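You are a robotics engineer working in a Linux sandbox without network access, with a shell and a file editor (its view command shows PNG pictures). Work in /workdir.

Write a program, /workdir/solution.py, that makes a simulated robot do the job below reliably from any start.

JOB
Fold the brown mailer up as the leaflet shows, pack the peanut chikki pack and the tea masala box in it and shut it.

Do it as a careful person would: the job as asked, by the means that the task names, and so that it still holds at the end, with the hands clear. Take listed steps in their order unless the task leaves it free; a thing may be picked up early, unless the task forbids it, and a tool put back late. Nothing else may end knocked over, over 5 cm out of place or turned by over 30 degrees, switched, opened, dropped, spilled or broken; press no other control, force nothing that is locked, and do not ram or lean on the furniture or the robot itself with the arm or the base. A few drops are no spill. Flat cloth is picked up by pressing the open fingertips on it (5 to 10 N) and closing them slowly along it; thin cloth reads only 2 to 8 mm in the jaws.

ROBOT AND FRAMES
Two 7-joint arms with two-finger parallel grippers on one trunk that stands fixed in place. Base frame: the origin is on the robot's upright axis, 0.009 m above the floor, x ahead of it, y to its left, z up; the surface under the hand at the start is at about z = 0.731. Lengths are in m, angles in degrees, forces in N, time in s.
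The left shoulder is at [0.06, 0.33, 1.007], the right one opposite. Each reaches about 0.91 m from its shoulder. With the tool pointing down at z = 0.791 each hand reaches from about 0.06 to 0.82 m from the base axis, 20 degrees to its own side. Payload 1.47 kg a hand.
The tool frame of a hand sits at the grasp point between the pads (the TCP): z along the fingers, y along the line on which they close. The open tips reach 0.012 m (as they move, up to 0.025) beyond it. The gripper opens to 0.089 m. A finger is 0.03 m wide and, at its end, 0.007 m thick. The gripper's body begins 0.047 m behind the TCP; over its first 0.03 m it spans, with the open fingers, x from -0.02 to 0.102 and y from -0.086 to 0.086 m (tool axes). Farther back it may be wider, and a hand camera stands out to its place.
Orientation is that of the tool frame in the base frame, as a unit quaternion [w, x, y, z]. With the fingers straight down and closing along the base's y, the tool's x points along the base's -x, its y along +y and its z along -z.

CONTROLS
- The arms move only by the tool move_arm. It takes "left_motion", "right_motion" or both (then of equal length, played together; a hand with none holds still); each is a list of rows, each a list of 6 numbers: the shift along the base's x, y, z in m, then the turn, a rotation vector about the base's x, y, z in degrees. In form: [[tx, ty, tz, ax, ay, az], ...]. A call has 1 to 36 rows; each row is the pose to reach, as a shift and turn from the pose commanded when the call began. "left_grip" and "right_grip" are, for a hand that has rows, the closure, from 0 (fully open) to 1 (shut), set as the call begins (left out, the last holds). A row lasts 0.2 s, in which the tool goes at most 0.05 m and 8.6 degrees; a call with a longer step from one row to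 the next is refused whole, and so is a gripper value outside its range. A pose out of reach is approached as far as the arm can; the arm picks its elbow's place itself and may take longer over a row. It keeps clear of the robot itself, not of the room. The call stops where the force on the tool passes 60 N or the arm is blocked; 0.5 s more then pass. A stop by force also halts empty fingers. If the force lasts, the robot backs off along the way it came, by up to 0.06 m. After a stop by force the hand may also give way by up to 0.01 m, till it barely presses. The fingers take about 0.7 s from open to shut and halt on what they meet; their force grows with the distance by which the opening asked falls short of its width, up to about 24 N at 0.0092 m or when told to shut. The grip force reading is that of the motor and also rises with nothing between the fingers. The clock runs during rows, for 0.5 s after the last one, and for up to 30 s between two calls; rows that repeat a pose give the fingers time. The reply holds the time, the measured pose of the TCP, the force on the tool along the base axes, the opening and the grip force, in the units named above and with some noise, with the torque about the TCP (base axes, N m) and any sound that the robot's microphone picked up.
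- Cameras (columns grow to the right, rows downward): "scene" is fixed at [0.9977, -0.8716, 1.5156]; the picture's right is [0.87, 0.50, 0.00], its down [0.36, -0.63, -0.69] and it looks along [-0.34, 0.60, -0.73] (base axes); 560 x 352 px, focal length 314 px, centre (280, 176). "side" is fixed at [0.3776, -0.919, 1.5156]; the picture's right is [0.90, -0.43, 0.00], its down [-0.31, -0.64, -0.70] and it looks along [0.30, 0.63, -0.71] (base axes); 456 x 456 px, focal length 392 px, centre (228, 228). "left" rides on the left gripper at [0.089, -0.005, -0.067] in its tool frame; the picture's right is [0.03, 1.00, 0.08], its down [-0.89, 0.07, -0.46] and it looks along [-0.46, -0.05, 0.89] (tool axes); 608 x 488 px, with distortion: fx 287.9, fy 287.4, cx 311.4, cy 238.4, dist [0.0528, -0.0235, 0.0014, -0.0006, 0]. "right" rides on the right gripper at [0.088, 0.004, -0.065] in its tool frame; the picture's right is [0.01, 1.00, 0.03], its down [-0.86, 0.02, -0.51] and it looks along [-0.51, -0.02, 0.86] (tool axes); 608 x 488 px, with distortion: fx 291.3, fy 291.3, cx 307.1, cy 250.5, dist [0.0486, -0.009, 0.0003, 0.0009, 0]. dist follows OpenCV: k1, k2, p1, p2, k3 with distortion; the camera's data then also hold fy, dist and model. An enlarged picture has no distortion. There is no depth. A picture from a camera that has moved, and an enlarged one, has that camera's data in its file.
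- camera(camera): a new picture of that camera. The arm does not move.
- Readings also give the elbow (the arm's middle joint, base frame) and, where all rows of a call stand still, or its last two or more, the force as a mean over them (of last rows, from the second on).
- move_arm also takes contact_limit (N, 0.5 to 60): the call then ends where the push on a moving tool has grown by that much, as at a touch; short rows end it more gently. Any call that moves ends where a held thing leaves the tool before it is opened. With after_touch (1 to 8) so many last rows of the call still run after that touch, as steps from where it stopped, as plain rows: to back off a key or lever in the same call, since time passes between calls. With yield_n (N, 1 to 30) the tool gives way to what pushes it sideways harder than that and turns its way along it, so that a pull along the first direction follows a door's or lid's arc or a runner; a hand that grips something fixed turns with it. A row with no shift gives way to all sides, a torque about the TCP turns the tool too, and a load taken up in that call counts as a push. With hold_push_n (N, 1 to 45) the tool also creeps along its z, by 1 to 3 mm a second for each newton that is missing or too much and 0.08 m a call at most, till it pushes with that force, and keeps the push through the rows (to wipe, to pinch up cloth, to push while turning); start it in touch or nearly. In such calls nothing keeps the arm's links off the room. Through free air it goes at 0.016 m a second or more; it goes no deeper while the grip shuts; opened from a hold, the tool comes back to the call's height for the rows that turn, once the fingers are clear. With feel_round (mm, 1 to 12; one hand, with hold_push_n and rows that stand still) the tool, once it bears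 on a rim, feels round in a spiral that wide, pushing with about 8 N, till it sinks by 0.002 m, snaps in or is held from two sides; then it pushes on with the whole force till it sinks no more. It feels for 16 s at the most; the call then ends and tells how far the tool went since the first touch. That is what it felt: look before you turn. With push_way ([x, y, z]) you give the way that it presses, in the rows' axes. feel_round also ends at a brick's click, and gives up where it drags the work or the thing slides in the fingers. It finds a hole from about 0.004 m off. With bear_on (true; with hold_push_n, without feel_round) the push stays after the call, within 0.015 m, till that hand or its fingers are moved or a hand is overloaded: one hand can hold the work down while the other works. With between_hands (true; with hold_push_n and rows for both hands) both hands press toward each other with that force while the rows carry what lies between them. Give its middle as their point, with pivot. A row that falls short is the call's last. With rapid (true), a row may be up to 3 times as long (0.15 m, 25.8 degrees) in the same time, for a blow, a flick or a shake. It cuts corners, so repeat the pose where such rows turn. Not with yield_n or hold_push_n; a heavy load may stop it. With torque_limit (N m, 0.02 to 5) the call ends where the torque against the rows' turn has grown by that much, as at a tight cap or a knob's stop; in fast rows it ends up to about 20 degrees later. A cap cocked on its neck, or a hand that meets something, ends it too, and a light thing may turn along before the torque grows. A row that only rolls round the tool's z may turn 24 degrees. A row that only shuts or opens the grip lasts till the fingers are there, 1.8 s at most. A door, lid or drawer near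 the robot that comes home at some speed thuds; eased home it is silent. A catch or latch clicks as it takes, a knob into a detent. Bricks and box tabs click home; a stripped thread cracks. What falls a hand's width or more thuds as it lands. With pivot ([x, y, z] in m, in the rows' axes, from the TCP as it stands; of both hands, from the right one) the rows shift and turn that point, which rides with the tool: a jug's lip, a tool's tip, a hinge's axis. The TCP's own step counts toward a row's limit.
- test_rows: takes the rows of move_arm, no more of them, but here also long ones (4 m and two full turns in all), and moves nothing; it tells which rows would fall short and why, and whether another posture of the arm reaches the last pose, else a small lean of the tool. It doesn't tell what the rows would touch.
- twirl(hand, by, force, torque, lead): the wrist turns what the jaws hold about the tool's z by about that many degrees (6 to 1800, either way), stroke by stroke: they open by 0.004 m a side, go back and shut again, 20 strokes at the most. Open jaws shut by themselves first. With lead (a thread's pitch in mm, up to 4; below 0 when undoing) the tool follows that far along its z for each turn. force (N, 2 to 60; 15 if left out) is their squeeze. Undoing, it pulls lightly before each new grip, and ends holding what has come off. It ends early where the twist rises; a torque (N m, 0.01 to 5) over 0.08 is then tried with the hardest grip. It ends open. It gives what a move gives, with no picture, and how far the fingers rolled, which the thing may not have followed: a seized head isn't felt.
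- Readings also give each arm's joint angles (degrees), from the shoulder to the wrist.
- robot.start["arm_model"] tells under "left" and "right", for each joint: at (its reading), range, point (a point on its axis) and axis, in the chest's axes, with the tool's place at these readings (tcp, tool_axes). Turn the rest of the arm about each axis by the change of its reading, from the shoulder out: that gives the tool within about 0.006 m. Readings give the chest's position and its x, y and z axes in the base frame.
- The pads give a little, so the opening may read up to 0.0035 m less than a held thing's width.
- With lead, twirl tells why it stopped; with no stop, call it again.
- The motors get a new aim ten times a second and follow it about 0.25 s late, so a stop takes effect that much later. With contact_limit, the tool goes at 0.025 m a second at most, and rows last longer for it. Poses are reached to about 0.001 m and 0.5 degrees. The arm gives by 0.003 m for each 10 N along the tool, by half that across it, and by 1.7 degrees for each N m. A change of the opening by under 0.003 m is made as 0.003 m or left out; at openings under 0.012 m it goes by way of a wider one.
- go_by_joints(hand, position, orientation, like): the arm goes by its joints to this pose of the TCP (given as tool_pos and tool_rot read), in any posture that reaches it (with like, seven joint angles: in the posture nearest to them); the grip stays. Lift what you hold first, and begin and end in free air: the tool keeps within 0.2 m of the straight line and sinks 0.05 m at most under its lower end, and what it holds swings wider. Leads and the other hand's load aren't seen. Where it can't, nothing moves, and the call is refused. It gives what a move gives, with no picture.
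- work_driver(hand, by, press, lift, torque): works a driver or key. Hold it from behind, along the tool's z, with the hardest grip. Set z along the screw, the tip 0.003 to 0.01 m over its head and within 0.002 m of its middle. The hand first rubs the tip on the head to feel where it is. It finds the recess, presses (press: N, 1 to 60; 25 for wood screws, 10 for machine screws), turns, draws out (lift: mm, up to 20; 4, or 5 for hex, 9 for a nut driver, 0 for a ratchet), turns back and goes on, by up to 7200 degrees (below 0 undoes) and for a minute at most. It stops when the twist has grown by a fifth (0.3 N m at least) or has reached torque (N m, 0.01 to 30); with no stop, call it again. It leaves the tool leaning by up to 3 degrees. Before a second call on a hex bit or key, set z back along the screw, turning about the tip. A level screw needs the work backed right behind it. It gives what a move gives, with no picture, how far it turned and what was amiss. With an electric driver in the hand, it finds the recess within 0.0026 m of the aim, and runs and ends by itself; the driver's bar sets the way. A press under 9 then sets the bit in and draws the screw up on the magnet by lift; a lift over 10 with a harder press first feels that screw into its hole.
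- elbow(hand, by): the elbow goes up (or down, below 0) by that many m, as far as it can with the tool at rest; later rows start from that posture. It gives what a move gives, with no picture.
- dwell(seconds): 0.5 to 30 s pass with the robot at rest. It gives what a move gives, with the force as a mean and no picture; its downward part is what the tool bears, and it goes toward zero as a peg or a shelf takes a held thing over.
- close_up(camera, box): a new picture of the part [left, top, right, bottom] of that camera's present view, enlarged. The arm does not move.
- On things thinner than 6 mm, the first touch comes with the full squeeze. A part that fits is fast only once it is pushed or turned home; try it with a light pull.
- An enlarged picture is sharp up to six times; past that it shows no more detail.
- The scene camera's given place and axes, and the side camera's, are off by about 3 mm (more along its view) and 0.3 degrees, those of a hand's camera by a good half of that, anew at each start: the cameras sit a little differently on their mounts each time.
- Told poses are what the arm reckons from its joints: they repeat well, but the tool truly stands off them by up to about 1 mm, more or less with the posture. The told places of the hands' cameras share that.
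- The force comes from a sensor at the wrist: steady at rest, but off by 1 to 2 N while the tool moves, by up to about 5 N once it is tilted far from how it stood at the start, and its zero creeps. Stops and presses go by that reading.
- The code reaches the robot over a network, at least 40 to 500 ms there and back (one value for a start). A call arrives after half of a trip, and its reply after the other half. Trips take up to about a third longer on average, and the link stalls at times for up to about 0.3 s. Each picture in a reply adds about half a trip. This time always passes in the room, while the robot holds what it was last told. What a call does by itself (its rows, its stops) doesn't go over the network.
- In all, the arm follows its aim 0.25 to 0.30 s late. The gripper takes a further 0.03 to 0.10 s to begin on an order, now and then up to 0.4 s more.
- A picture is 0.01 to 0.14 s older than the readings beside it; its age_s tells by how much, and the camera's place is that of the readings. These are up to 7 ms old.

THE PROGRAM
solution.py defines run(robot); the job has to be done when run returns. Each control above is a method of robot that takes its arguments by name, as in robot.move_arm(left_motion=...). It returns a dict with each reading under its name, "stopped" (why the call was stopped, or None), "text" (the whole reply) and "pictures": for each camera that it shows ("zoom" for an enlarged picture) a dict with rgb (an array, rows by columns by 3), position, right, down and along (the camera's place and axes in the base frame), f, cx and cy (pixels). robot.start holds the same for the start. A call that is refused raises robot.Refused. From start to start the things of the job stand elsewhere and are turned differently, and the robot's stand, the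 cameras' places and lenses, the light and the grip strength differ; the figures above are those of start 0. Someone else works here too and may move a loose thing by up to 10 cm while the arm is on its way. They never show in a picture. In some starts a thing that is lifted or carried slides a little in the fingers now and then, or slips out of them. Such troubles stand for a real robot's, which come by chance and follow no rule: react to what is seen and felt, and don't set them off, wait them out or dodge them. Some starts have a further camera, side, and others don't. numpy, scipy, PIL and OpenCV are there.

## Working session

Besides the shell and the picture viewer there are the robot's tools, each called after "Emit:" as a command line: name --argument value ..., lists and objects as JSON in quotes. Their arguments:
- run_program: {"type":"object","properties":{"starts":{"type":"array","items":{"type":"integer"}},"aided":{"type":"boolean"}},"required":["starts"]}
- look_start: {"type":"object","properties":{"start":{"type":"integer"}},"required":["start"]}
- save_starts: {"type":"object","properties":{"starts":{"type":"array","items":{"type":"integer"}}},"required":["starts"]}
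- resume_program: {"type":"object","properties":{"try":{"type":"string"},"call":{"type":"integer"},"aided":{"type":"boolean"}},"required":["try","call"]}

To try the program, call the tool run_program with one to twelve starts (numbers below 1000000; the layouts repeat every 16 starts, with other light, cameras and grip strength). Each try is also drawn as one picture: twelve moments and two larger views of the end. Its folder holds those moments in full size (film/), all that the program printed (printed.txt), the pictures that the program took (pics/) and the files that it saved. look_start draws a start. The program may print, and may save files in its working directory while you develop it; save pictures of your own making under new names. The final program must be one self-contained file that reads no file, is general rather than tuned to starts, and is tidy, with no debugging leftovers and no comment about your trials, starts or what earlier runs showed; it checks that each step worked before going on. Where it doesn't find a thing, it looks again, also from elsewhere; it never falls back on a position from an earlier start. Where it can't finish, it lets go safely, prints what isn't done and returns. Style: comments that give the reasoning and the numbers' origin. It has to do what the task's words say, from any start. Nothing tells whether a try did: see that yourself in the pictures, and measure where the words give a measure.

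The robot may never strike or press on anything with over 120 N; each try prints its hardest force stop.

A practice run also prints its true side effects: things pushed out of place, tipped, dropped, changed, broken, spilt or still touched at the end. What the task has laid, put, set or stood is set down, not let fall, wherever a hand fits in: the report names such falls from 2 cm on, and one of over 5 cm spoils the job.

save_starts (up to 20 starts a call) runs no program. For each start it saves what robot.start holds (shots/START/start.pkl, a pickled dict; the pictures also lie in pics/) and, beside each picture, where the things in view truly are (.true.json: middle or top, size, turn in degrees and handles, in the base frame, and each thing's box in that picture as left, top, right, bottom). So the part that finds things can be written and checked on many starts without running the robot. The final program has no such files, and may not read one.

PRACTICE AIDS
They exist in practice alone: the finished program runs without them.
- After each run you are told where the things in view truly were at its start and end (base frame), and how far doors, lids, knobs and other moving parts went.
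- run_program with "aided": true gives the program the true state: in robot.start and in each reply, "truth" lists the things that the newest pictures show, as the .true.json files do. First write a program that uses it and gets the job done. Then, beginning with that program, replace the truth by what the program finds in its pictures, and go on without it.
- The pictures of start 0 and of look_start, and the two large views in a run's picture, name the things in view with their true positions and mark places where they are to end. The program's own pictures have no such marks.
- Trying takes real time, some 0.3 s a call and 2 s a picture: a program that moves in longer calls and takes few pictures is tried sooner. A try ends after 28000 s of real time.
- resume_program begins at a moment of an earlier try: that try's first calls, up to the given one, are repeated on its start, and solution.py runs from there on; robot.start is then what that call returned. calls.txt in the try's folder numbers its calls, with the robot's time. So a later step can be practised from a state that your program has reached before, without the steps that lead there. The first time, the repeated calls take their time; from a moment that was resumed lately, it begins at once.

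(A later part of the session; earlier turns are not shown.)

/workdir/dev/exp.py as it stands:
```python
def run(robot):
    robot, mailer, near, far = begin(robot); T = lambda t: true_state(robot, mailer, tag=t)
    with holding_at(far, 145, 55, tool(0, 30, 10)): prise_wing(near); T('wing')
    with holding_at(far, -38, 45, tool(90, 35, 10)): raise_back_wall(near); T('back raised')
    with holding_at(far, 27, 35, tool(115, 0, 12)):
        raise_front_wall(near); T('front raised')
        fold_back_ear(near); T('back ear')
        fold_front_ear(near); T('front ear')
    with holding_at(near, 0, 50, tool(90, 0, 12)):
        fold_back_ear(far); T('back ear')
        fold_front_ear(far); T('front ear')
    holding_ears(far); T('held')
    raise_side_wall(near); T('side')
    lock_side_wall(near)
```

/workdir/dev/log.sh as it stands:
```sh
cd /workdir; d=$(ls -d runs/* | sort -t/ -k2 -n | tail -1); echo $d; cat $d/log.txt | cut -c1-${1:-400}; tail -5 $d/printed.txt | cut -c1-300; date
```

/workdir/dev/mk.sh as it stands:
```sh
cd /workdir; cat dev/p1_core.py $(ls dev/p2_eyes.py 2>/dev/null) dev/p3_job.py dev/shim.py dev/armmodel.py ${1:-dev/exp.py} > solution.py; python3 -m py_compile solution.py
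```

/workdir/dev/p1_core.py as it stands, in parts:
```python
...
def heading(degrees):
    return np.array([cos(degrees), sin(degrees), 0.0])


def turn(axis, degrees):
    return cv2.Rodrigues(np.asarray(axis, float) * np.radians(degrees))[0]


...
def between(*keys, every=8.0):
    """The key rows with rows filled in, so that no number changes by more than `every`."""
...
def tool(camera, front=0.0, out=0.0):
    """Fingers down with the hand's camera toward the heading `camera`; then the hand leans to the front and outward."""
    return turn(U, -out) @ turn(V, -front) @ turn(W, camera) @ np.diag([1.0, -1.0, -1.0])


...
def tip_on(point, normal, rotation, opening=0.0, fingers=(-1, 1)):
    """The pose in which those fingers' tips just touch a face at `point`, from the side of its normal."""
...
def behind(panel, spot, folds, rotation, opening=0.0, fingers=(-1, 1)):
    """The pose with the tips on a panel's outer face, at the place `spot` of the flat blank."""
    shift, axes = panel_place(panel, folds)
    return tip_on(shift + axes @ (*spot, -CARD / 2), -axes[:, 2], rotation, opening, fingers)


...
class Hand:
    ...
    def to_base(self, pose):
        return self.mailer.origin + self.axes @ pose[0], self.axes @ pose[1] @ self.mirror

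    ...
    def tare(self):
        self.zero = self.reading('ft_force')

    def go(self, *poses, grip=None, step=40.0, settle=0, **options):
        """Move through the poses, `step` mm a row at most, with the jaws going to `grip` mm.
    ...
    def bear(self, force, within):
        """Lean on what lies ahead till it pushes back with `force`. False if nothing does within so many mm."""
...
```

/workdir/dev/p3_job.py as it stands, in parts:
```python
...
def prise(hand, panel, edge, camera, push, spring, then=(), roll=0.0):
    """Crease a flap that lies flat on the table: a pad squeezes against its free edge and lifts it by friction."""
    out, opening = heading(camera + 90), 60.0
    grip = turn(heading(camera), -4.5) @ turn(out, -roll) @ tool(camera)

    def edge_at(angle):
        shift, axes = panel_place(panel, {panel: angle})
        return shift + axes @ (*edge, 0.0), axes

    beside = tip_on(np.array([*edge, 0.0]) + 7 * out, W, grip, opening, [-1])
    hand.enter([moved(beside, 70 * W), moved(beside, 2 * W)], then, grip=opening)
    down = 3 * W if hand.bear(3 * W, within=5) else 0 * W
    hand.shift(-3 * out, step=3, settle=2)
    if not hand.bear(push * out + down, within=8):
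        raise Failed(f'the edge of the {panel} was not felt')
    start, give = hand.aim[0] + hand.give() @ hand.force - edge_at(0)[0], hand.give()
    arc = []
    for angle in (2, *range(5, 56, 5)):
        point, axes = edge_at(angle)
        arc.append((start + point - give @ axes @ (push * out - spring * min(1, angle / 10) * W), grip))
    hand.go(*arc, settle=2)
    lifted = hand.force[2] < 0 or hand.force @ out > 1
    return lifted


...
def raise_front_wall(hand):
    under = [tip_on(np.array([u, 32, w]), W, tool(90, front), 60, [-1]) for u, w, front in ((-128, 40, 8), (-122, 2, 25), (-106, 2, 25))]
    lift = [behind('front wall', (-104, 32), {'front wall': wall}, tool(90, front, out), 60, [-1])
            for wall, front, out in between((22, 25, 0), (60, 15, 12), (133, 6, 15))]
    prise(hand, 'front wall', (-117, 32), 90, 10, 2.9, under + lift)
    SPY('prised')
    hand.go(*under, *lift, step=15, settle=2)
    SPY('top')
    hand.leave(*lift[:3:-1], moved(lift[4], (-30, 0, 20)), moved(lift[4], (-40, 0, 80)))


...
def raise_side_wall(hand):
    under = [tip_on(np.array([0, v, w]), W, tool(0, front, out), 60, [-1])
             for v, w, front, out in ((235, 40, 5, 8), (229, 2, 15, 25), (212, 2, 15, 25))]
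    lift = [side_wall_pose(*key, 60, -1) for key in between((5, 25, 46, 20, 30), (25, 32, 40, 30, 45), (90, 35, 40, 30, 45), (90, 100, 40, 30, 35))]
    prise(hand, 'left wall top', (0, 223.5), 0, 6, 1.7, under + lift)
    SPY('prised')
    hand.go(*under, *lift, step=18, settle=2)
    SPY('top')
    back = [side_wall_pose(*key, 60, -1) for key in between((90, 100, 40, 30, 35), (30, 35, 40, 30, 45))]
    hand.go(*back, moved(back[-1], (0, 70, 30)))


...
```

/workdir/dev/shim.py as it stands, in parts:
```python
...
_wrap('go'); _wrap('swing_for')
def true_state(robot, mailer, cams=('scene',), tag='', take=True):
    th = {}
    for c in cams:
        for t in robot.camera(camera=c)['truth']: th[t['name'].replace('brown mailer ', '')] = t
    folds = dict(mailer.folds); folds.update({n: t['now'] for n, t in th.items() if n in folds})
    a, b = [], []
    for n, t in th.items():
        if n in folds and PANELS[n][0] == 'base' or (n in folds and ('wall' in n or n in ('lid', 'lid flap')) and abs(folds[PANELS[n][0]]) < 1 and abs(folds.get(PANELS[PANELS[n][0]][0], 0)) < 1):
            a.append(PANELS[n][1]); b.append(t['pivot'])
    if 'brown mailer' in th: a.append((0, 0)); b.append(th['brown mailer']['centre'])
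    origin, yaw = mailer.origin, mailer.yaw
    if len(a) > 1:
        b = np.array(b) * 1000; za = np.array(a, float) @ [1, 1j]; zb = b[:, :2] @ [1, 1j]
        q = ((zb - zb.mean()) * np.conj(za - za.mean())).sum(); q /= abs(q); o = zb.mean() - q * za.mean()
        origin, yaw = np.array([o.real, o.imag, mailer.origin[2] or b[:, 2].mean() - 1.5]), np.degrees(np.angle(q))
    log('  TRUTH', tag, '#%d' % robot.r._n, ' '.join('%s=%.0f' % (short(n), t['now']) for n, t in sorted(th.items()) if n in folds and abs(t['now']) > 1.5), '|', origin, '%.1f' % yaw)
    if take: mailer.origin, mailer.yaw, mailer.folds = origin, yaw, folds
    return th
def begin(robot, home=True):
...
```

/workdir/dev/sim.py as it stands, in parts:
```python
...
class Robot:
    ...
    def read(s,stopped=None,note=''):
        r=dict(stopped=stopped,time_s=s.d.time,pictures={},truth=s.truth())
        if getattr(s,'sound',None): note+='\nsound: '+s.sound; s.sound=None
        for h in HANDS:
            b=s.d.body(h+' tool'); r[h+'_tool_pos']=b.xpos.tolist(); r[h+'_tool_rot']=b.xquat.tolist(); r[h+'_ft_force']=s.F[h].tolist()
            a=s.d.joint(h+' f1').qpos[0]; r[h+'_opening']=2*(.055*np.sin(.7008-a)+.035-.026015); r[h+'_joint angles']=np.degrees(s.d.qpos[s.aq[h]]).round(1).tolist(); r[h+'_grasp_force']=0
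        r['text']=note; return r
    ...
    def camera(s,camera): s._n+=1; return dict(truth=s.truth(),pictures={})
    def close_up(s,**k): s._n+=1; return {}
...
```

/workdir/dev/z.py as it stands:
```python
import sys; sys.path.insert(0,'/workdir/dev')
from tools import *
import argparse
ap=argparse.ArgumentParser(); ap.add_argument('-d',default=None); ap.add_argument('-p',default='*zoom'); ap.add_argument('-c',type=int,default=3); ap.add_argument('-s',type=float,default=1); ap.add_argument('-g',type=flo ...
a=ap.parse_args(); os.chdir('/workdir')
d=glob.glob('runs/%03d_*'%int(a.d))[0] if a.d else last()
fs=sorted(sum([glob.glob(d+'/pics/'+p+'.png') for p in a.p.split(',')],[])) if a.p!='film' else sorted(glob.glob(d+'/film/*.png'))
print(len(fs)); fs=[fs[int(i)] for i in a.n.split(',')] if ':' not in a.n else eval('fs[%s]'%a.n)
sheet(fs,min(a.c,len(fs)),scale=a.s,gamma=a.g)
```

```bash
cd /workdir && sh dev/log.sh 150
```

```text
runs/014_start2
  TRUTH  #2  | [556.6 119.1 749.5] -4.3
#3 swing_for begin<run l [-129.8  260.3  229.5] F [ 0.  -0.1  0.2] o89  
#4 swing_for begin<run r [-130.   259.9  229.9] F [ 0.2 -0.3  0.2] o89  
#14  prise l [183.7 110.4  26. ] F [1.1 1.7 3.4] o60  
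#17  prise<prise_wing l [183.7  82.8  71.2] F [-0.4  4.2  3.5] o61  
  TRUTH wing #19 llw=26 | [557.  119.1 749.5] -4.2
#30  raise_back_wall<run l [-65.  104.8  96.2] F [-0.3  0.3 -0.1] o60  
  TRUTH top #31 bw=28 | [556.  119.  749.5] -4.3
  TRUTH back raised #33 bw=28 | [556.  119.  749.5] -4.3
#48  prise l [-91.4  31.9  20.7] F [-0.1 -0.3  3.5] o60  
#52  prise<raise_front_wall l [-86.1  32.6  29.4] F [ 0.3 -0.5  0.1] o60 ['stopped in row 3 (left hand): the held thing left the tool; the commanded p
  TRUTH prised #53 bw=28 | [557.4 119.1 749.5] -5.3
#54  raise_front_wall<run l [ 7.  38.5 64.2] F [ 0.2 -0.4  0. ] o60  
  TRUTH top #55 bw=28 | [558.9 119.  749.5] -5.6
  TRUTH front raised #57 bw=28 | [559.  119.2 749.5] -5.7
#60  run<<module> l [-44.2  50.   75.9] F [ 0.  -0.4  0.2] o60  
  TRUTH  #61 bw=28 | [559.  119.3 749.5] -5.5
#62  run<<module> l [-30.7  49.7  79. ] F [-0.1 -0.5  0.3] o60  
  TRUTH  #63 bw=28 | [559.  119.3 749.5] -5.5
#64  run<<module> l [-17.6  50.3  78.3] F [0.2 0.  0.2] o60  
  TRUTH  #65 bw=28 | [559.  119.3 749.5] -5.5
#66  run<<module> l [-4.5 49.9 74.2] F [ 0.1 -0.5  0.6] o60  
  TRUTH  #67 bw=28 | [559.  119.3 749.5] -5.5
#68  run<<module> l [ 4.  50.2 69.1] F [-0.1 -0.3  0. ] o60  
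  TRUTH  #69 bw=28 | [559.  119.3 749.5] -5.5
#70  run<<module> l [-68.3  50.3  56.8] F [ 0.2 -0.4  0.6] o60  
  TRUTH 2nd #71 bw=28 | [559.  119.3 749.5] -5.6
#72  run<<module> l [ 4.4 50.2 69.1] F [ 0.4 -0.3  0. ] o60  
#74  run<<module> l [-68.4  49.8  56.8] F [ 0.4 -0.5 -0.1] o60  
  TRUTH dwell #75 bw=28 | [559.  119.3 749.5] -5.6
#76  run l [-68.1  50.6 131.1] F [ 0.2 -0.2  0.3] o60  
#77  run l [-48.5  49.3 132. ] F [-0.1 -0.4  0.1] o60  
#78  run<<module> l [-88.1  55.   50.8] F [ 0.3 -0.3  0.2] o60  
#79  run<<module> l [-115.1   54.9   50.9] F [ 0.3  0.  -0.2] o60  
  TRUTH pushed back #80 bw=28 | [559.  119.3 749.5] -5.6
#81  run<<module> l [-133.3   54.9   44.8] F [ 0.  -0.2  0. ] o60  
  TRUTH pushed back #82 bw=28 | [559.  119.3 749.5] -5.6
#83  run<<module> l [-93.   54.9  51. ] F [-0.2 -0.2 -0.2] o60  
  TRUTH rest #84 bw=28 | [559.  119.3 749.5] -5.6
#85  run<<module> l [-30.9  50.1  78.7] F [ 0.1 -0.1  0. ] o60  
#86  run<<module> l [-70.6  49.3  52.9] F [ 0.2 -0.1 -0.2] o60  
  TRUTH after 90 #87 bw=28 | [559.  119.3 749.5] -5.6
#88  run<<module> l [-12.6  50.   77.6] F [-0.3 -0.   0.1] o60  
#89  run<<module> l [-70.5  49.9  52.9] F [-0.2  0.1  0.3] o60  
  TRUTH after 110 #90 bw=28 | [559.  119.3 749.5] -5.6
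#91  run<<module> l [ 4.  49.9 68.1] F [-0.4 -0.1 -0.2] o60  
#92  run<<module> l [-70.7  49.3  52.9] F [ 0.  -0.2  0.2] o60  
  TRUTH after 131 #93 bw=28 | [559.  119.3 749.5] -5.6
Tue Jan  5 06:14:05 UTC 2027
```

```bash
cd /workdir && sed -n '28,31p;50,53p' runs/014*/calls.txt | cut -c1-330; ls runs/014*/ runs/014*/film | head -40
```

```text
28 63.4 s move_arm
29 69.6 s move_arm
30 69.8 s camera
31 75.5 s move_arm
50 109.8 s move_arm
51 111.3 s move_arm
52 111.5 s camera
53 117.4 s move_arm
runs/014_start2/:
calls.txt
film
film.png
log.txt
pics
printed.txt
solution.py

runs/014_start2/film:
00_0s.png
01_20s.png
02_41s.png
03_58s.png
04_76s.png
05_93s.png
06_111s.png
07_132s.png
08_138s.png
09_173s.png
10_188s.png
11_215s.png
```

```bash
cd /workdir && python3 - <<'E'
s=open('dev/shim.py').read()
s=s.replace("        for t in robot.camera(camera=c)['truth']: th","        rep = robot.camera(camera=c); CAMS.update(rep['pictures'])\n        for t in rep['truth']: th")
s=s.replace("def true_state(","""CAMS = {}
def zoom(hand, P, half=110, camera='scene'):
    if getattr(hand.robot.r, 'local', 0) is True: return
    if camera not in CAMS: CAMS.update(hand.robot.camera(camera=camera)['pictures'])
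    cam = CAMS[camera]; d = hand.to_base((np.array(P, float), np.eye(3)))[0] / 1000 - cam['position']; w = d @ cam['along']
    c = np.array([cam['cx'] + cam['f'] * (d @ cam['right']) / w, cam['cy'] + cam['f'] * (d @ cam['down']) / w]); H, Wd = cam['rgb'].shape[:2]
    r = half / 1000 * cam['f'] / w; rx = r * Wd / H
    hand.robot.close_up(camera=camera, box=[max(0, int(c[0] - rx)), max(0, int(c[1] - r)), min(Wd, int(c[0] + rx)), min(H, int(c[1] + r))])
def true_state(""")
s=s.replace("l[:150]","l[:260]")
open('dev/shim.py','w').write(s)
s=open('dev/p3_job.py').read()
s=s.replace("out, opening = heading(camera + 90), 60.0","out, opening = heading(camera + 90), 75.0").replace("turn(heading(camera), -4.5)","turn(heading(camera), -5.5)").replace("hand.bear(3 * W, within=5) else","hand.bear(3 * W, within=3) else")
s=s.replace("hand.go(*under, *lift, step=15, settle=2)","hand.go(*under, *lift, grip=60, step=15, settle=2)").replace("hand.go(*under, *lift, step=18, settle=2)","hand.go(*under, *lift, grip=60, step=18, settle=2)")
open('dev/p3_job.py','w').write(s)
E
cat > dev/exp3.py <<'E'
def run(robot):
    robot, mailer, near, far = begin(robot, False); hand = near
    under = [tip_on(np.array([172, v, 2.0]), W, tool(0, 10, 52), 60, [-1]) for v in (145, 104)]
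    lift = [behind('left lid wing', (172, 105), {'back wall': wall, 'lid': 5, 'left lid wing': 38},
                   turn(V, -pitch) @ tool(0, 10, 52), 60, [-1]) for wall, pitch in between((2, 0), (130, 70))]
    hand.tare()
    for p in [under[1]] + lift[:10]:
        hand.go(p, step=18, settle=2); SPY('', ('scene', 'left'))
E
sh dev/mk.sh dev/exp3.py
```

```text
(no output)
```

Emit:
resume_program --try "014_start2" --call 28 --aided true

```text
start 2: the program ran to its end; ended at 83 s after 34 calls; force stops 0; side effects: parcel is still touched; picture: runs/015_start2/film.png
truly, at the start (base frame, m): brown mailer middle [0.557, 0.119, 0.751], turned -94.0 degrees; peanut chikki pack middle [0.634, -0.141, 0.759], turned -95.0 degrees; brown mailer inside top [0.561, 0.119, 0.753], turned -94.0 degrees; tea masala box middle [0.699, 0.386, 0.76], turned -72.0 degrees; brown mailer right front ear middle [0.464, 0.012, 0.751], turned to -0.0 degrees (shut 90.0, open 0.0); brown mailer right inner wall middle [0.542, -0.074, 0.751], turned to 0.0 degrees (shut 90.0, open 0.0); brown mailer right wall top middle [0.545, -0.04, 0.751], turned to 0.0 degrees (shut 90.0, open 0.0); brown mailer right outer wall middle [0.547, -0.005, 0.751], turned to -0.0 degrees (shut 90.0, open 0.0); brown mailer front wall middle [0.472, 0.126, 0.751], turned to -0.0 degrees (shut 90.0, open 0.0); brown mailer right back ear middle [0.632, 0.0, 0.751], turned to 0.0 degrees (shut 90.0, open 0.0); brown mailer left front ear middle [0.481, 0.239, 0.751], turned to -0.0 degrees (shut 90.0, open 0.0); brown mailer left inner wall middle [0.571, 0.313, 0.751], turned to 0.0 degrees (shut 90.0, open 0.0); brown mailer left wall top middle [0.568, 0.279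, 0.751], turned to 0.0 degrees (shut 90.0, open 0.0); brown mailer left outer wall middle [0.566, 0.244, 0.751], turned to -0.0 degrees (shut 90.0, open 0.0); brown mailer back wall middle [0.642, 0.113, 0.751], turned to -0.0 degrees (shut 90.0, open 0.0); brown mailer right lid wing middle [0.718, 0.002, 0.751], turned to 0.0 degrees (shut 90.0, open 0.0)
truly, at the end (base frame, m): brown mailer middle [0.556, 0.119, 0.751], turned -94.0 degrees; peanut chikki pack middle [0.634, -0.141, 0.759], turned -95.0 degrees; brown mailer inside top [0.56, 0.119, 0.753], turned -94.0 degrees; tea masala box middle [0.699, 0.386, 0.76], turned -72.0 degrees; brown mailer front wall middle [0.471, 0.125, 0.752], turned to 0.7 degrees (shut 90.0, open 0.0); brown mailer right front ear middle [0.463, 0.012, 0.752], turned to 0.0 degrees (shut 90.0, open 0.0); brown mailer right outer wall middle [0.546, -0.006, 0.751], turned to 0.1 degrees (shut 90.0, open 0.0); brown mailer right wall top middle [0.544, -0.04, 0.751], turned to -0.0 degrees (shut 90.0, open 0.0); brown mailer left back ear middle [0.648, 0.226, 0.755], turned to 0.0 degrees (shut 90.0, open 0.0); brown mailer back wall middle [0.641, 0.113, 0.755], turned to 7.2 degrees (shut 90.0, open 0.0); brown mailer right back ear middle [0.631, -0.001, 0.755], turned to 0.3 degrees (shut 90.0, open 0.0); brown mailer left outer wall middle [0.565, 0.244, 0.751], turned to 0.0 degrees (shut 90.0, open 0.0); brown mailer right inner wall middle [0.541, -0.075, 0.752], turned to -0.0 degrees (shut 90.0, open 0.0); brown mailer left wall top middle [0.568, 0.278, 0.751], turned to -0.0 degrees (shut 90.0, open 0.0); brown mailer left lid wing middle [0.731, 0.208, 0.776], turned to 30.5 degrees (shut 90.0, open 0.0);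 brown mailer left front ear middle [0.481, 0.239, 0.752], turned to 0.0 degrees (shut 90.0, open 0.0)
truly, parts that move: brown mailer right front ear turns from 90 (shut) to 0 (open) degrees: -0 at the start, -0 to -0 on the way, 0 at the end; brown mailer right inner wall turns from 90 (shut) to 0 (open) degrees: 0 at the start, 0 to 0 on the way, -0 at the end; brown mailer right wall top turns from 90 (shut) to 0 (open) degrees: 0 at the start, 0 to 0 on the way, -0 at the end; brown mailer right outer wall turns from 90 (shut) to 0 (open) degrees: -0 at the start, -0 to 0.1 on the way, 0.1 at the end; brown mailer front wall turns from 90 (shut) to 0 (open) degrees: -0 at the start, -0 to 0.7 on the way, 0.7 at the end; brown mailer right back ear turns from 90 (shut) to 0 (open) degrees: 0 at the start, 0 to 0.3 on the way, 0.3 at the end; brown mailer left front ear turns from 90 (shut) to 0 (open) degrees: -0 at the start, -0 to -0 on the way, 0 at the end; brown mailer left inner wall turns from 90 (shut) to 0 (open) degrees: 0 at the start, 0 to 0 on the way, -0 at the end
```

```bash
cd /workdir && sh dev/log.sh 150; python3 dev/z.py -p '*left' -n 0,2,5,7,8,9 -s .6
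```

```text
runs/015_start2
  TRUTH  #2 llw=26 | [556.1 118.8 749.5] -4.3
#3  run<<module> l [168.6 100.5  44.2] F [-0.3  0.3 -0.6] o60  
  TRUTH  #5 llw=31 | [556.1 118.8 749.5] -4.3
#6  run<<module> l [166.7  99.7  58.8] F [ 0.5  0.7 -0.3] o60  
  TRUTH  #8 bw=4 llw=38 | [556.  118.9 749.5] -4.3
#9  run<<module> l [160.2 100.4  73. ] F [-0.7 -0.1 -2.1] o60  
  TRUTH  #11 bw=10 llw=41 l=3 | [556.  118.9 749.5] -4.3
#12  run<<module> l [152.3 100.7  87.8] F [ 1.2  0.8 -1.8] o60  
  TRUTH  #14 bw=14 llw=47 l=5 | [556.  118.9 749.5] -4.3
#15  run<<module> l [141.5 100.8 100.3] F [ 0.6  0.5 -2.4] o60  
  TRUTH  #17 bw=19 llw=53 l=7 | [556.  118.9 749.5] -4.3
#18  run<<module> l [129.6 101.7 112.5] F [ 2.   0.9 -2.2] o60  
  TRUTH  #20 bw=25 llw=56 l=7 | [556.  118.9 749.5] -4.3
#21  run<<module> l [116.1 102.3 123. ] F [ 2.4  1.2 -0.3] o60  
  TRUTH  #23 bw=31 llw=59 l=7 | [556.  118.9 749.5] -4.3
#24  run<<module> l [100.8 102.7 131.5] F [ 0.   0.  -0.1] o60  
  TRUTH  #26 bw=7 llw=30 l=-2 | [556.  118.9 749.5] -4.3
#27  run<<module> l [ 84.4 103.2 138.2] F [-0.   0.2 -0.1] o60  
  TRUTH  #29 bw=7 llw=30 | [556.  119.  749.5] -4.3
#30  run<<module> l [ 67.3 102.9 142.6] F [-0.2  0.5  0. ] o60  
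  TRUTH  #32 bw=7 llw=30 | [556.  119.  749.5] -4.3
#33  run<<module> l [ 49.5 103.8 144.9] F [0.2 0.3 0. ] o60  
  TRUTH  #35 bw=7 llw=30 | [556.  119.  749.5] -4.3
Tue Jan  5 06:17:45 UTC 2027
11
```

View /workdir/dev/a.png

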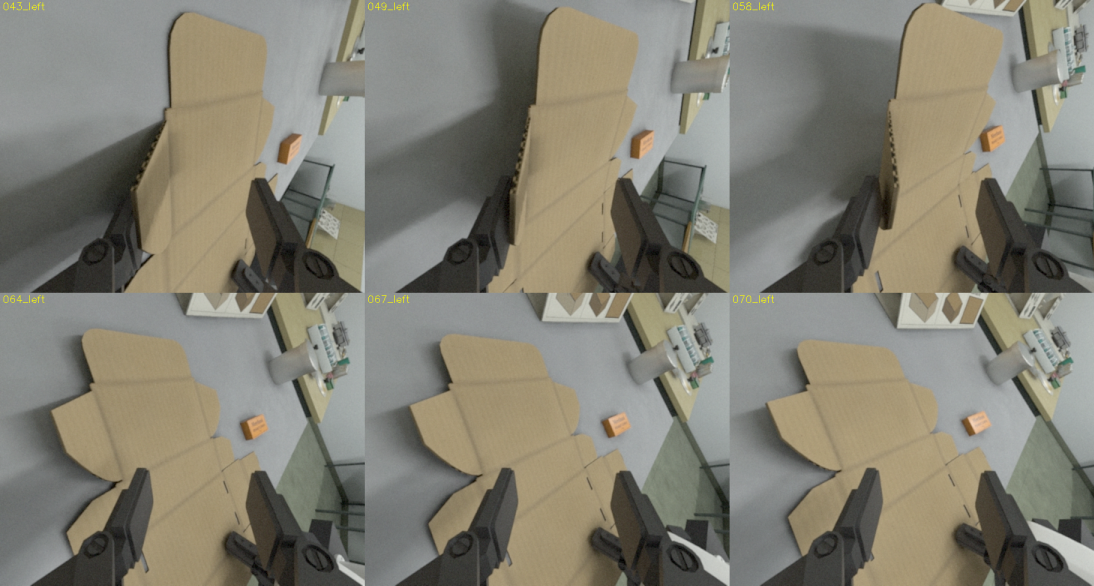

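```bash
cd /workdir; ls dev; cat dev/mk.sh; cat dev/p1_core.py
```

```text
a.png
all_left.png
all_right.png
all_scene.png
all_side.png
armmodel.py
blank.png
exp.py
exp2.py
exp3.py
lay.py
lib0.py
loc.py
log.sh
mk.sh
p1_core.py
p3_job.py
shim.py
sim.py
tools.py
z.py
cd /workdir; cat dev/p1_core.py $(ls dev/p2_eyes.py 2>/dev/null) dev/p3_job.py dev/shim.py dev/armmodel.py ${1:-dev/exp.py} > solution.py; python3 -m py_compile solution.py
from contextlib import contextmanager

import cv2
import numpy as np
from scipy.optimize import least_squares
from scipy.spatial.transform import Rotation

U, V, W = np.eye(3)


class Failed(Exception):
    """A step that could not be made to work."""


def sin(degrees):
    return np.sin(np.radians(degrees))


def cos(degrees):
    return np.cos(np.radians(degrees))


def heading(degrees):
    return np.array([cos(degrees), sin(degrees), 0.0])


def turn(axis, degrees):
    return cv2.Rodrigues(np.asarray(axis, float) * np.radians(degrees))[0]


def turn_between(start, end):
    """Rotation vector, in degrees, that takes one orientation to another."""
    return Rotation.from_matrix(end @ start.T).as_rotvec(degrees=True)


def between(*keys, every=8.0):
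    """The key rows with rows filled in, so that no number changes by more than `every`."""
    keys = np.array(keys, float)
    rows = [keys[0]]
    for a, b in zip(keys, keys[1:]):
        rows += list(np.linspace(a, b, int(np.ceil(np.abs(b - a).max() / every)) + 1)[1:])
    return rows


# ---------------------------------------------------------------- the blank

CARD = 3.0


def rectangle(u0, u1, v0, v1):
    return [(u0, v0), (u1, v0), (u1, v1), (u0, v1)]


def blank_panels():
    """name: (parent, a point of the crease, the crease's axis, outline), all on the flat blank."""
    panels = {
        'base': (None, None, None, rectangle(-54, 54, -93, 93)),
        'front wall': ('base', (-54, 0), V, [(-54, -90), (-54, 90), (-117, 90), (-117, 11), (-109, 8), (-106, 0),
                                             (-109, -8), (-117, -11), (-117, -90)]),
        'back wall': ('base', (54, 0), -V, rectangle(54, 117, -90, 90)),
        'lid': ('back wall', (117, 0), -V, rectangle(117, 221, -81, 81)),
        'lid flap': ('lid', (221, 0), -V, [(221, -77), (260, -77), (272, -71), (278, -58), (278, 58), (272, 71),
                                           (260, 77), (221, 77)]),
    }
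    ear = [(57, 90), (114.5, 90), (113, 115), (99.5, 139.5), (61, 139.5), (57, 135.5)]
    wing = [(119.5, 81), (215, 81), (197, 136), (163, 136), (144, 123), (128, 106), (121, 92)]
    for side, s in (('left ', 1), ('right ', -1)):
        for name, parent, crease, outline in (
                ('front ear', 'front wall', 90, [(-u, v) for u, v in ear]),
                ('back ear', 'back wall', 90, ear),
                ('outer wall', 'base', 93, rectangle(-55.5, 55.5, 93, 156)),
                ('wall top', side + 'outer wall', 156, rectangle(-51.5, 51.5, 156, 163.3)),
                ('inner wall', side + 'wall top', 163.3, [(-51, 163.3), (51, 163.3), (48, 223.5), (-48, 223.5)]),
                ('lid wing', 'lid', 81, wing)):
            panels[side + name] = (parent, (0, s * crease), s * U, [(u, s * v) for u, v in outline])
    return panels


PANELS = blank_panels()


def panel_place(name, folds):
    """(shift, rotation) that take a panel's flat (u, v, 0) to its mid-plane with the creases at `folds`."""
    parent, crease, axis, _ = PANELS[name]
    if parent is None:
        return W * CARD / 2, np.eye(3)
    shift, rotation = panel_place(parent, folds)
    folded = rotation @ turn(axis, folds.get(name, 0.0))
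    return shift + (rotation - folded) @ (*crease, 0.0), folded


class Mailer:
    """What is known of the mailer: its frame in the robot's, and the angle of each crease."""

    def __init__(self):
        self.origin = np.zeros(3)
        self.yaw = 0.0
        self.folds = {name: 0.0 for name in PANELS if name != 'base'}

    @property
    def axes(self):
        return turn(W, self.yaw)


# ---------------------------------------------------------------- the hands

WIDEST = 88.9
STANDBY = np.array([-130.0, 260.0, 230.0])


def tool(camera, front=0.0, out=0.0):
    """Fingers down with the hand's camera toward the heading `camera`; then the hand leans to the front and outward."""
    return turn(U, -out) @ turn(V, -front) @ turn(W, camera) @ np.diag([1.0, -1.0, -1.0])


def tip_z(opening):
    """How far the tips reach past the TCP: they swing on 55 mm links, from 12 mm when open to 25 mm when shut."""
    return np.sqrt(55.0 ** 2 - (opening / 2 - 9.0) ** 2) - 30.0


def put(point, rotation, local):
    """The pose that brings the tool's point `local` to `point`."""
    return np.asarray(point, float) - rotation @ local, rotation


def moved(pose, by):
    return pose[0] + np.asarray(by, float), pose[1]


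def tips_at(point, rotation, opening=0.0):
    return put(point, rotation, (0.0, 0.0, tip_z(opening)))


def tip_on(point, normal, rotation, opening=0.0, fingers=(-1, 1)):
    """The pose in which those fingers' tips just touch a face at `point`, from the side of its normal."""
    corners = np.array([(s * x, finger * (opening / 2 + y), tip_z(opening) - back)
                        for x, y, back in ((12, 0, 0), (12, 6, 0), (15, 0, 3), (15, 6, 3), (5, 13, 9))
                        for s in (-1, 1) for finger in fingers])
    middle = np.array([0.0, np.mean(fingers) * (opening / 2 + 3), tip_z(opening)])
    standoff = ((middle - corners) @ rotation.T @ normal).max()
    return put(point + standoff * normal, rotation, middle)


def behind(panel, spot, folds, rotation, opening=0.0, fingers=(-1, 1)):
    """The pose with the tips on a panel's outer face, at the place `spot` of the flat blank."""
    shift, axes = panel_place(panel, folds)
    return tip_on(shift + axes @ (*spot, -CARD / 2), -axes[:, 2], rotation, opening, fingers)


def upright(rotation):
    """The orientation without its lean."""
    return Rotation.align_vectors([-W], [rotation[:, 2]])[0].as_matrix() @ rotation


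def in_rows(poses, step):
    """The way from the first pose through the others, cut into rows that the robot takes (8.6 degrees at most)."""
    rows = []
    for (start, start_rotation), (end, end_rotation) in zip(poses, poses[1:]):
        twist = turn_between(start_rotation, end_rotation)
        count = int(np.ceil(max(np.linalg.norm(end - start) / step, np.linalg.norm(twist) / 8.2, 1.0)))
        rows += [(start + (end - start) * k / count, turn(twist, k / count) @ start_rotation) for k in range(1, count + 1)]
    return rows


class Arm:
    """The kinematics of one arm, from the robot's own model of it."""

    def __init__(self, model, chest):
        self.at = np.array(model['at'])
        self.low, self.high = np.array(model['range']).T
        self.points = np.array(model['point']) * 1000 + chest
        self.axes = np.array(model['axis']) / np.linalg.norm(model['axis'], axis=1)[:, None]
        self.tcp = np.array(model['tcp']) * 1000 + chest
        self.tool = Rotation.from_matrix(np.array(model['tool_axes']).T).as_matrix()

    def forward(self, joints):
        """The TCP's position and orientation, and their Jacobians."""
        shift, rotation, points, axes = np.zeros(3), np.eye(3), [], []
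        for point, axis, angle in zip(self.points, self.axes, joints - self.at):
            points.append(shift + rotation @ point)
            axes.append(rotation @ axis)
            rotation = rotation @ turn(axis, angle)
            shift = points[-1] - rotation @ point
        tcp = shift + rotation @ self.tcp
        return tcp, rotation @ self.tool, np.cross(axes, tcp - points).T, np.transpose(axes)

    def solve(self, pose, joints):
        """The joints nearest to those given that reach a pose, and by how many mm they miss it."""
        lever = 300.0  # mm that weigh as much as a radian
        for _ in range(40):
            position, rotation, linear, angular = self.forward(joints)
            error = np.r_[(pose[0] - position) / lever, np.radians(turn_between(rotation, pose[1]))]
            if np.linalg.norm(error) * lever < 0.3:
                break
            jacobian = np.vstack([linear / lever, angular])
            step = jacobian.T @ np.linalg.solve(jacobian @ jacobian.T + 1e-3 * np.eye(6), error)
            joints = np.clip(joints + np.degrees(step) * min(1, 0.3 / np.abs(step).max()), self.low, self.high)
        return joints, np.linalg.norm(error) * lever


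class Hand:
    """One hand, driven in the mailer's frame. The right one sees that frame mirrored, so each stroke
    is written once, for the left hand and the left half of the blank."""

    def __init__(self, robot, mailer, name):
        self.robot, self.mailer, self.name = robot, mailer, name
        self.side = 1 if name == 'left' else -1
        self.mirror = np.diag([1.0, self.side, 1.0])
        self.arm = Arm(robot.start['arm_model'][name], np.array(robot.start['chest position']) * 1000)
        self.reply = robot.start
        self.target = self.measured()
        self.zero = np.zeros(3)

    def reading(self, what):
        return np.array(self.reply[f'{self.name}_{what}'], float)

    def measured(self):
        return self.reading('tool_pos') * 1000, Rotation.from_quat(np.roll(self.reading('tool_rot'), -1)).as_matrix()

    @property
    def axes(self):
        return self.mailer.axes @ self.mirror

    def to_base(self, pose):
        return self.mailer.origin + self.axes @ pose[0], self.axes @ pose[1] @ self.mirror

    def from_base(self, pose):
        return self.axes.T @ (pose[0] - self.mailer.origin), self.axes.T @ pose[1] @ self.mirror

    @property
    def aim(self):
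        return self.from_base(self.target)

    @property
    def pose(self):
        return self.from_base(self.measured())

    @property
    def opening(self):
        return float(self.reading('opening')) * 1000

    @property
    def force(self):
        """The force on the tool since the last tare."""
        return self.axes.T @ (self.reading('ft_force') - self.zero)

    def tare(self):
        self.zero = self.reading('ft_force')

    def go(self, *poses, grip=None, step=40.0, settle=0, **options):
        """Move through the poses, `step` mm a row at most, with the jaws going to `grip` mm.
        `settle` rows at the end stand still, which gives a mean force. Tells whether the move was stopped."""
        rows = in_rows([self.target, *map(self.to_base, poses)], step)
        rows += rows[-1:] * settle
        if grip is not None:
            options[self.name + '_grip'] = float(np.clip(1 - grip / WIDEST, 0, 1))
        for first in range(0, len(rows), 36):
            part, (start, start_rotation) = rows[first:first + 36], self.target
            options[self.name + '_motion'] = [np.r_[(position - start) / 1000, turn_between(start_rotation, rotation)].tolist()
                                              for position, rotation in part]
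            self.reply = self.robot.move_arm(**options)
            self.target = part[-1]
            if self.reply['stopped'] or 'out of reach' in self.reply['text']:
                self.target = self.measured()
            if self.reply['stopped']:
                return True
        return False

    def shift(self, by, **options):
        position, rotation = self.aim
        return self.go((position + by, rotation), **options)

    def give(self):
        """mm that the tips give way per newton: the joint servos' stiffness (N m/rad) and the wrist's own."""
        _, rotation, linear, _ = self.arm.forward(self.reading('joint angles'))
        servos = linear @ np.diag(1e-3 / np.array([1330, 1330, 880, 880, 880, 700, 700])) @ linear.T
        return self.axes.T @ (servos + rotation @ np.diag([0.17, 0.17, 0.33]) @ rotation.T) @ self.axes

    def bear(self, force, within):
        """Lean on what lies ahead till it pushes back with `force`. False if nothing does within so many mm."""
        size, start = np.linalg.norm(force), self.pose[0]
        for _ in range(12):
            missing = force - self.force
            if abs(missing @ force) / size < 0.8 + 0.1 * size:
                return True
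            if np.linalg.norm(self.pose[0] - start) > within:
                break
            self.shift(-0.9 * self.give() @ missing, step=4, settle=2)
        return False

    def let_up(self):
        """Take the load off the way it was put on, so that nothing is dragged."""
        self.shift(self.give() @ self.force, step=5)

    def room(self, joints, rows):
        """Degrees left to the nearest joint stop while the arm follows the rows; below 0 if it cannot.
        A joint that has to race (35 degrees a row), as near a straight wrist, counts like a stop."""
        least = 25.0
        for pose in rows:
            before = joints
            joints, miss = self.arm.solve(self.to_base(pose), before)
            least = min(least, *(joints - self.arm.low), *(self.arm.high - joints), 35 - np.abs(joints - before).max(),
                        -miss if miss > 1 else least)
            if least < -30:
                break
        return least

    def swing_for(self, poses):
        """Go to the standby place by the joints, in a posture from which the poses can be followed.
        The wrist cannot roll right round, so both ways round and several elbow swings are tried."""
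        standby = STANDBY, upright(poses[0][1])
        position, rotation = self.to_base(standby)
        poses = in_rows([standby, *poses], 50)
        reach = position - self.arm.points[0]
        inward = -self.side * np.degrees(np.arctan2(reach[1], reach[0]))
        postures = []
        for swing in (0, 35, -35, 70, -70):
            for roll in (-110, 0, 110):
                joints, miss = self.arm.solve((position, rotation), np.array([inward - swing, 0, swing, 110, 0, 80, roll]))
                if miss < 1:
                    postures.append((self.room(joints, poses) - 0.1 * abs(swing), joints.tolist()))
            if postures and max(postures)[0] > 15:
                break
        self.dbg = max(postures)
        self.reply = self.robot.go_by_joints(
            hand=self.name, position=(position / 1000).tolist(), like=max(postures)[1],
            orientation=np.roll(Rotation.from_matrix(rotation).as_quat(), 1).tolist())
        self.target = self.measured() if self.reply['stopped'] else (position, rotation)

    def enter(self, way_in, work=(), grip=0.0):
        """From standby along `way_in`, in a posture that also suits the poses of the `work` to come."""
        self.swing_for([*way_in, *work])
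        if self.go(*way_in, grip=grip, settle=2):
            raise Failed(f'the {self.name} hand ran into something')
        self.tare()

    def leave(self, *way_out):
        """Along `way_out` to the standby place."""
        self.go(*way_out, (STANDBY, upright((way_out[-1] if way_out else self.aim)[1])))
```

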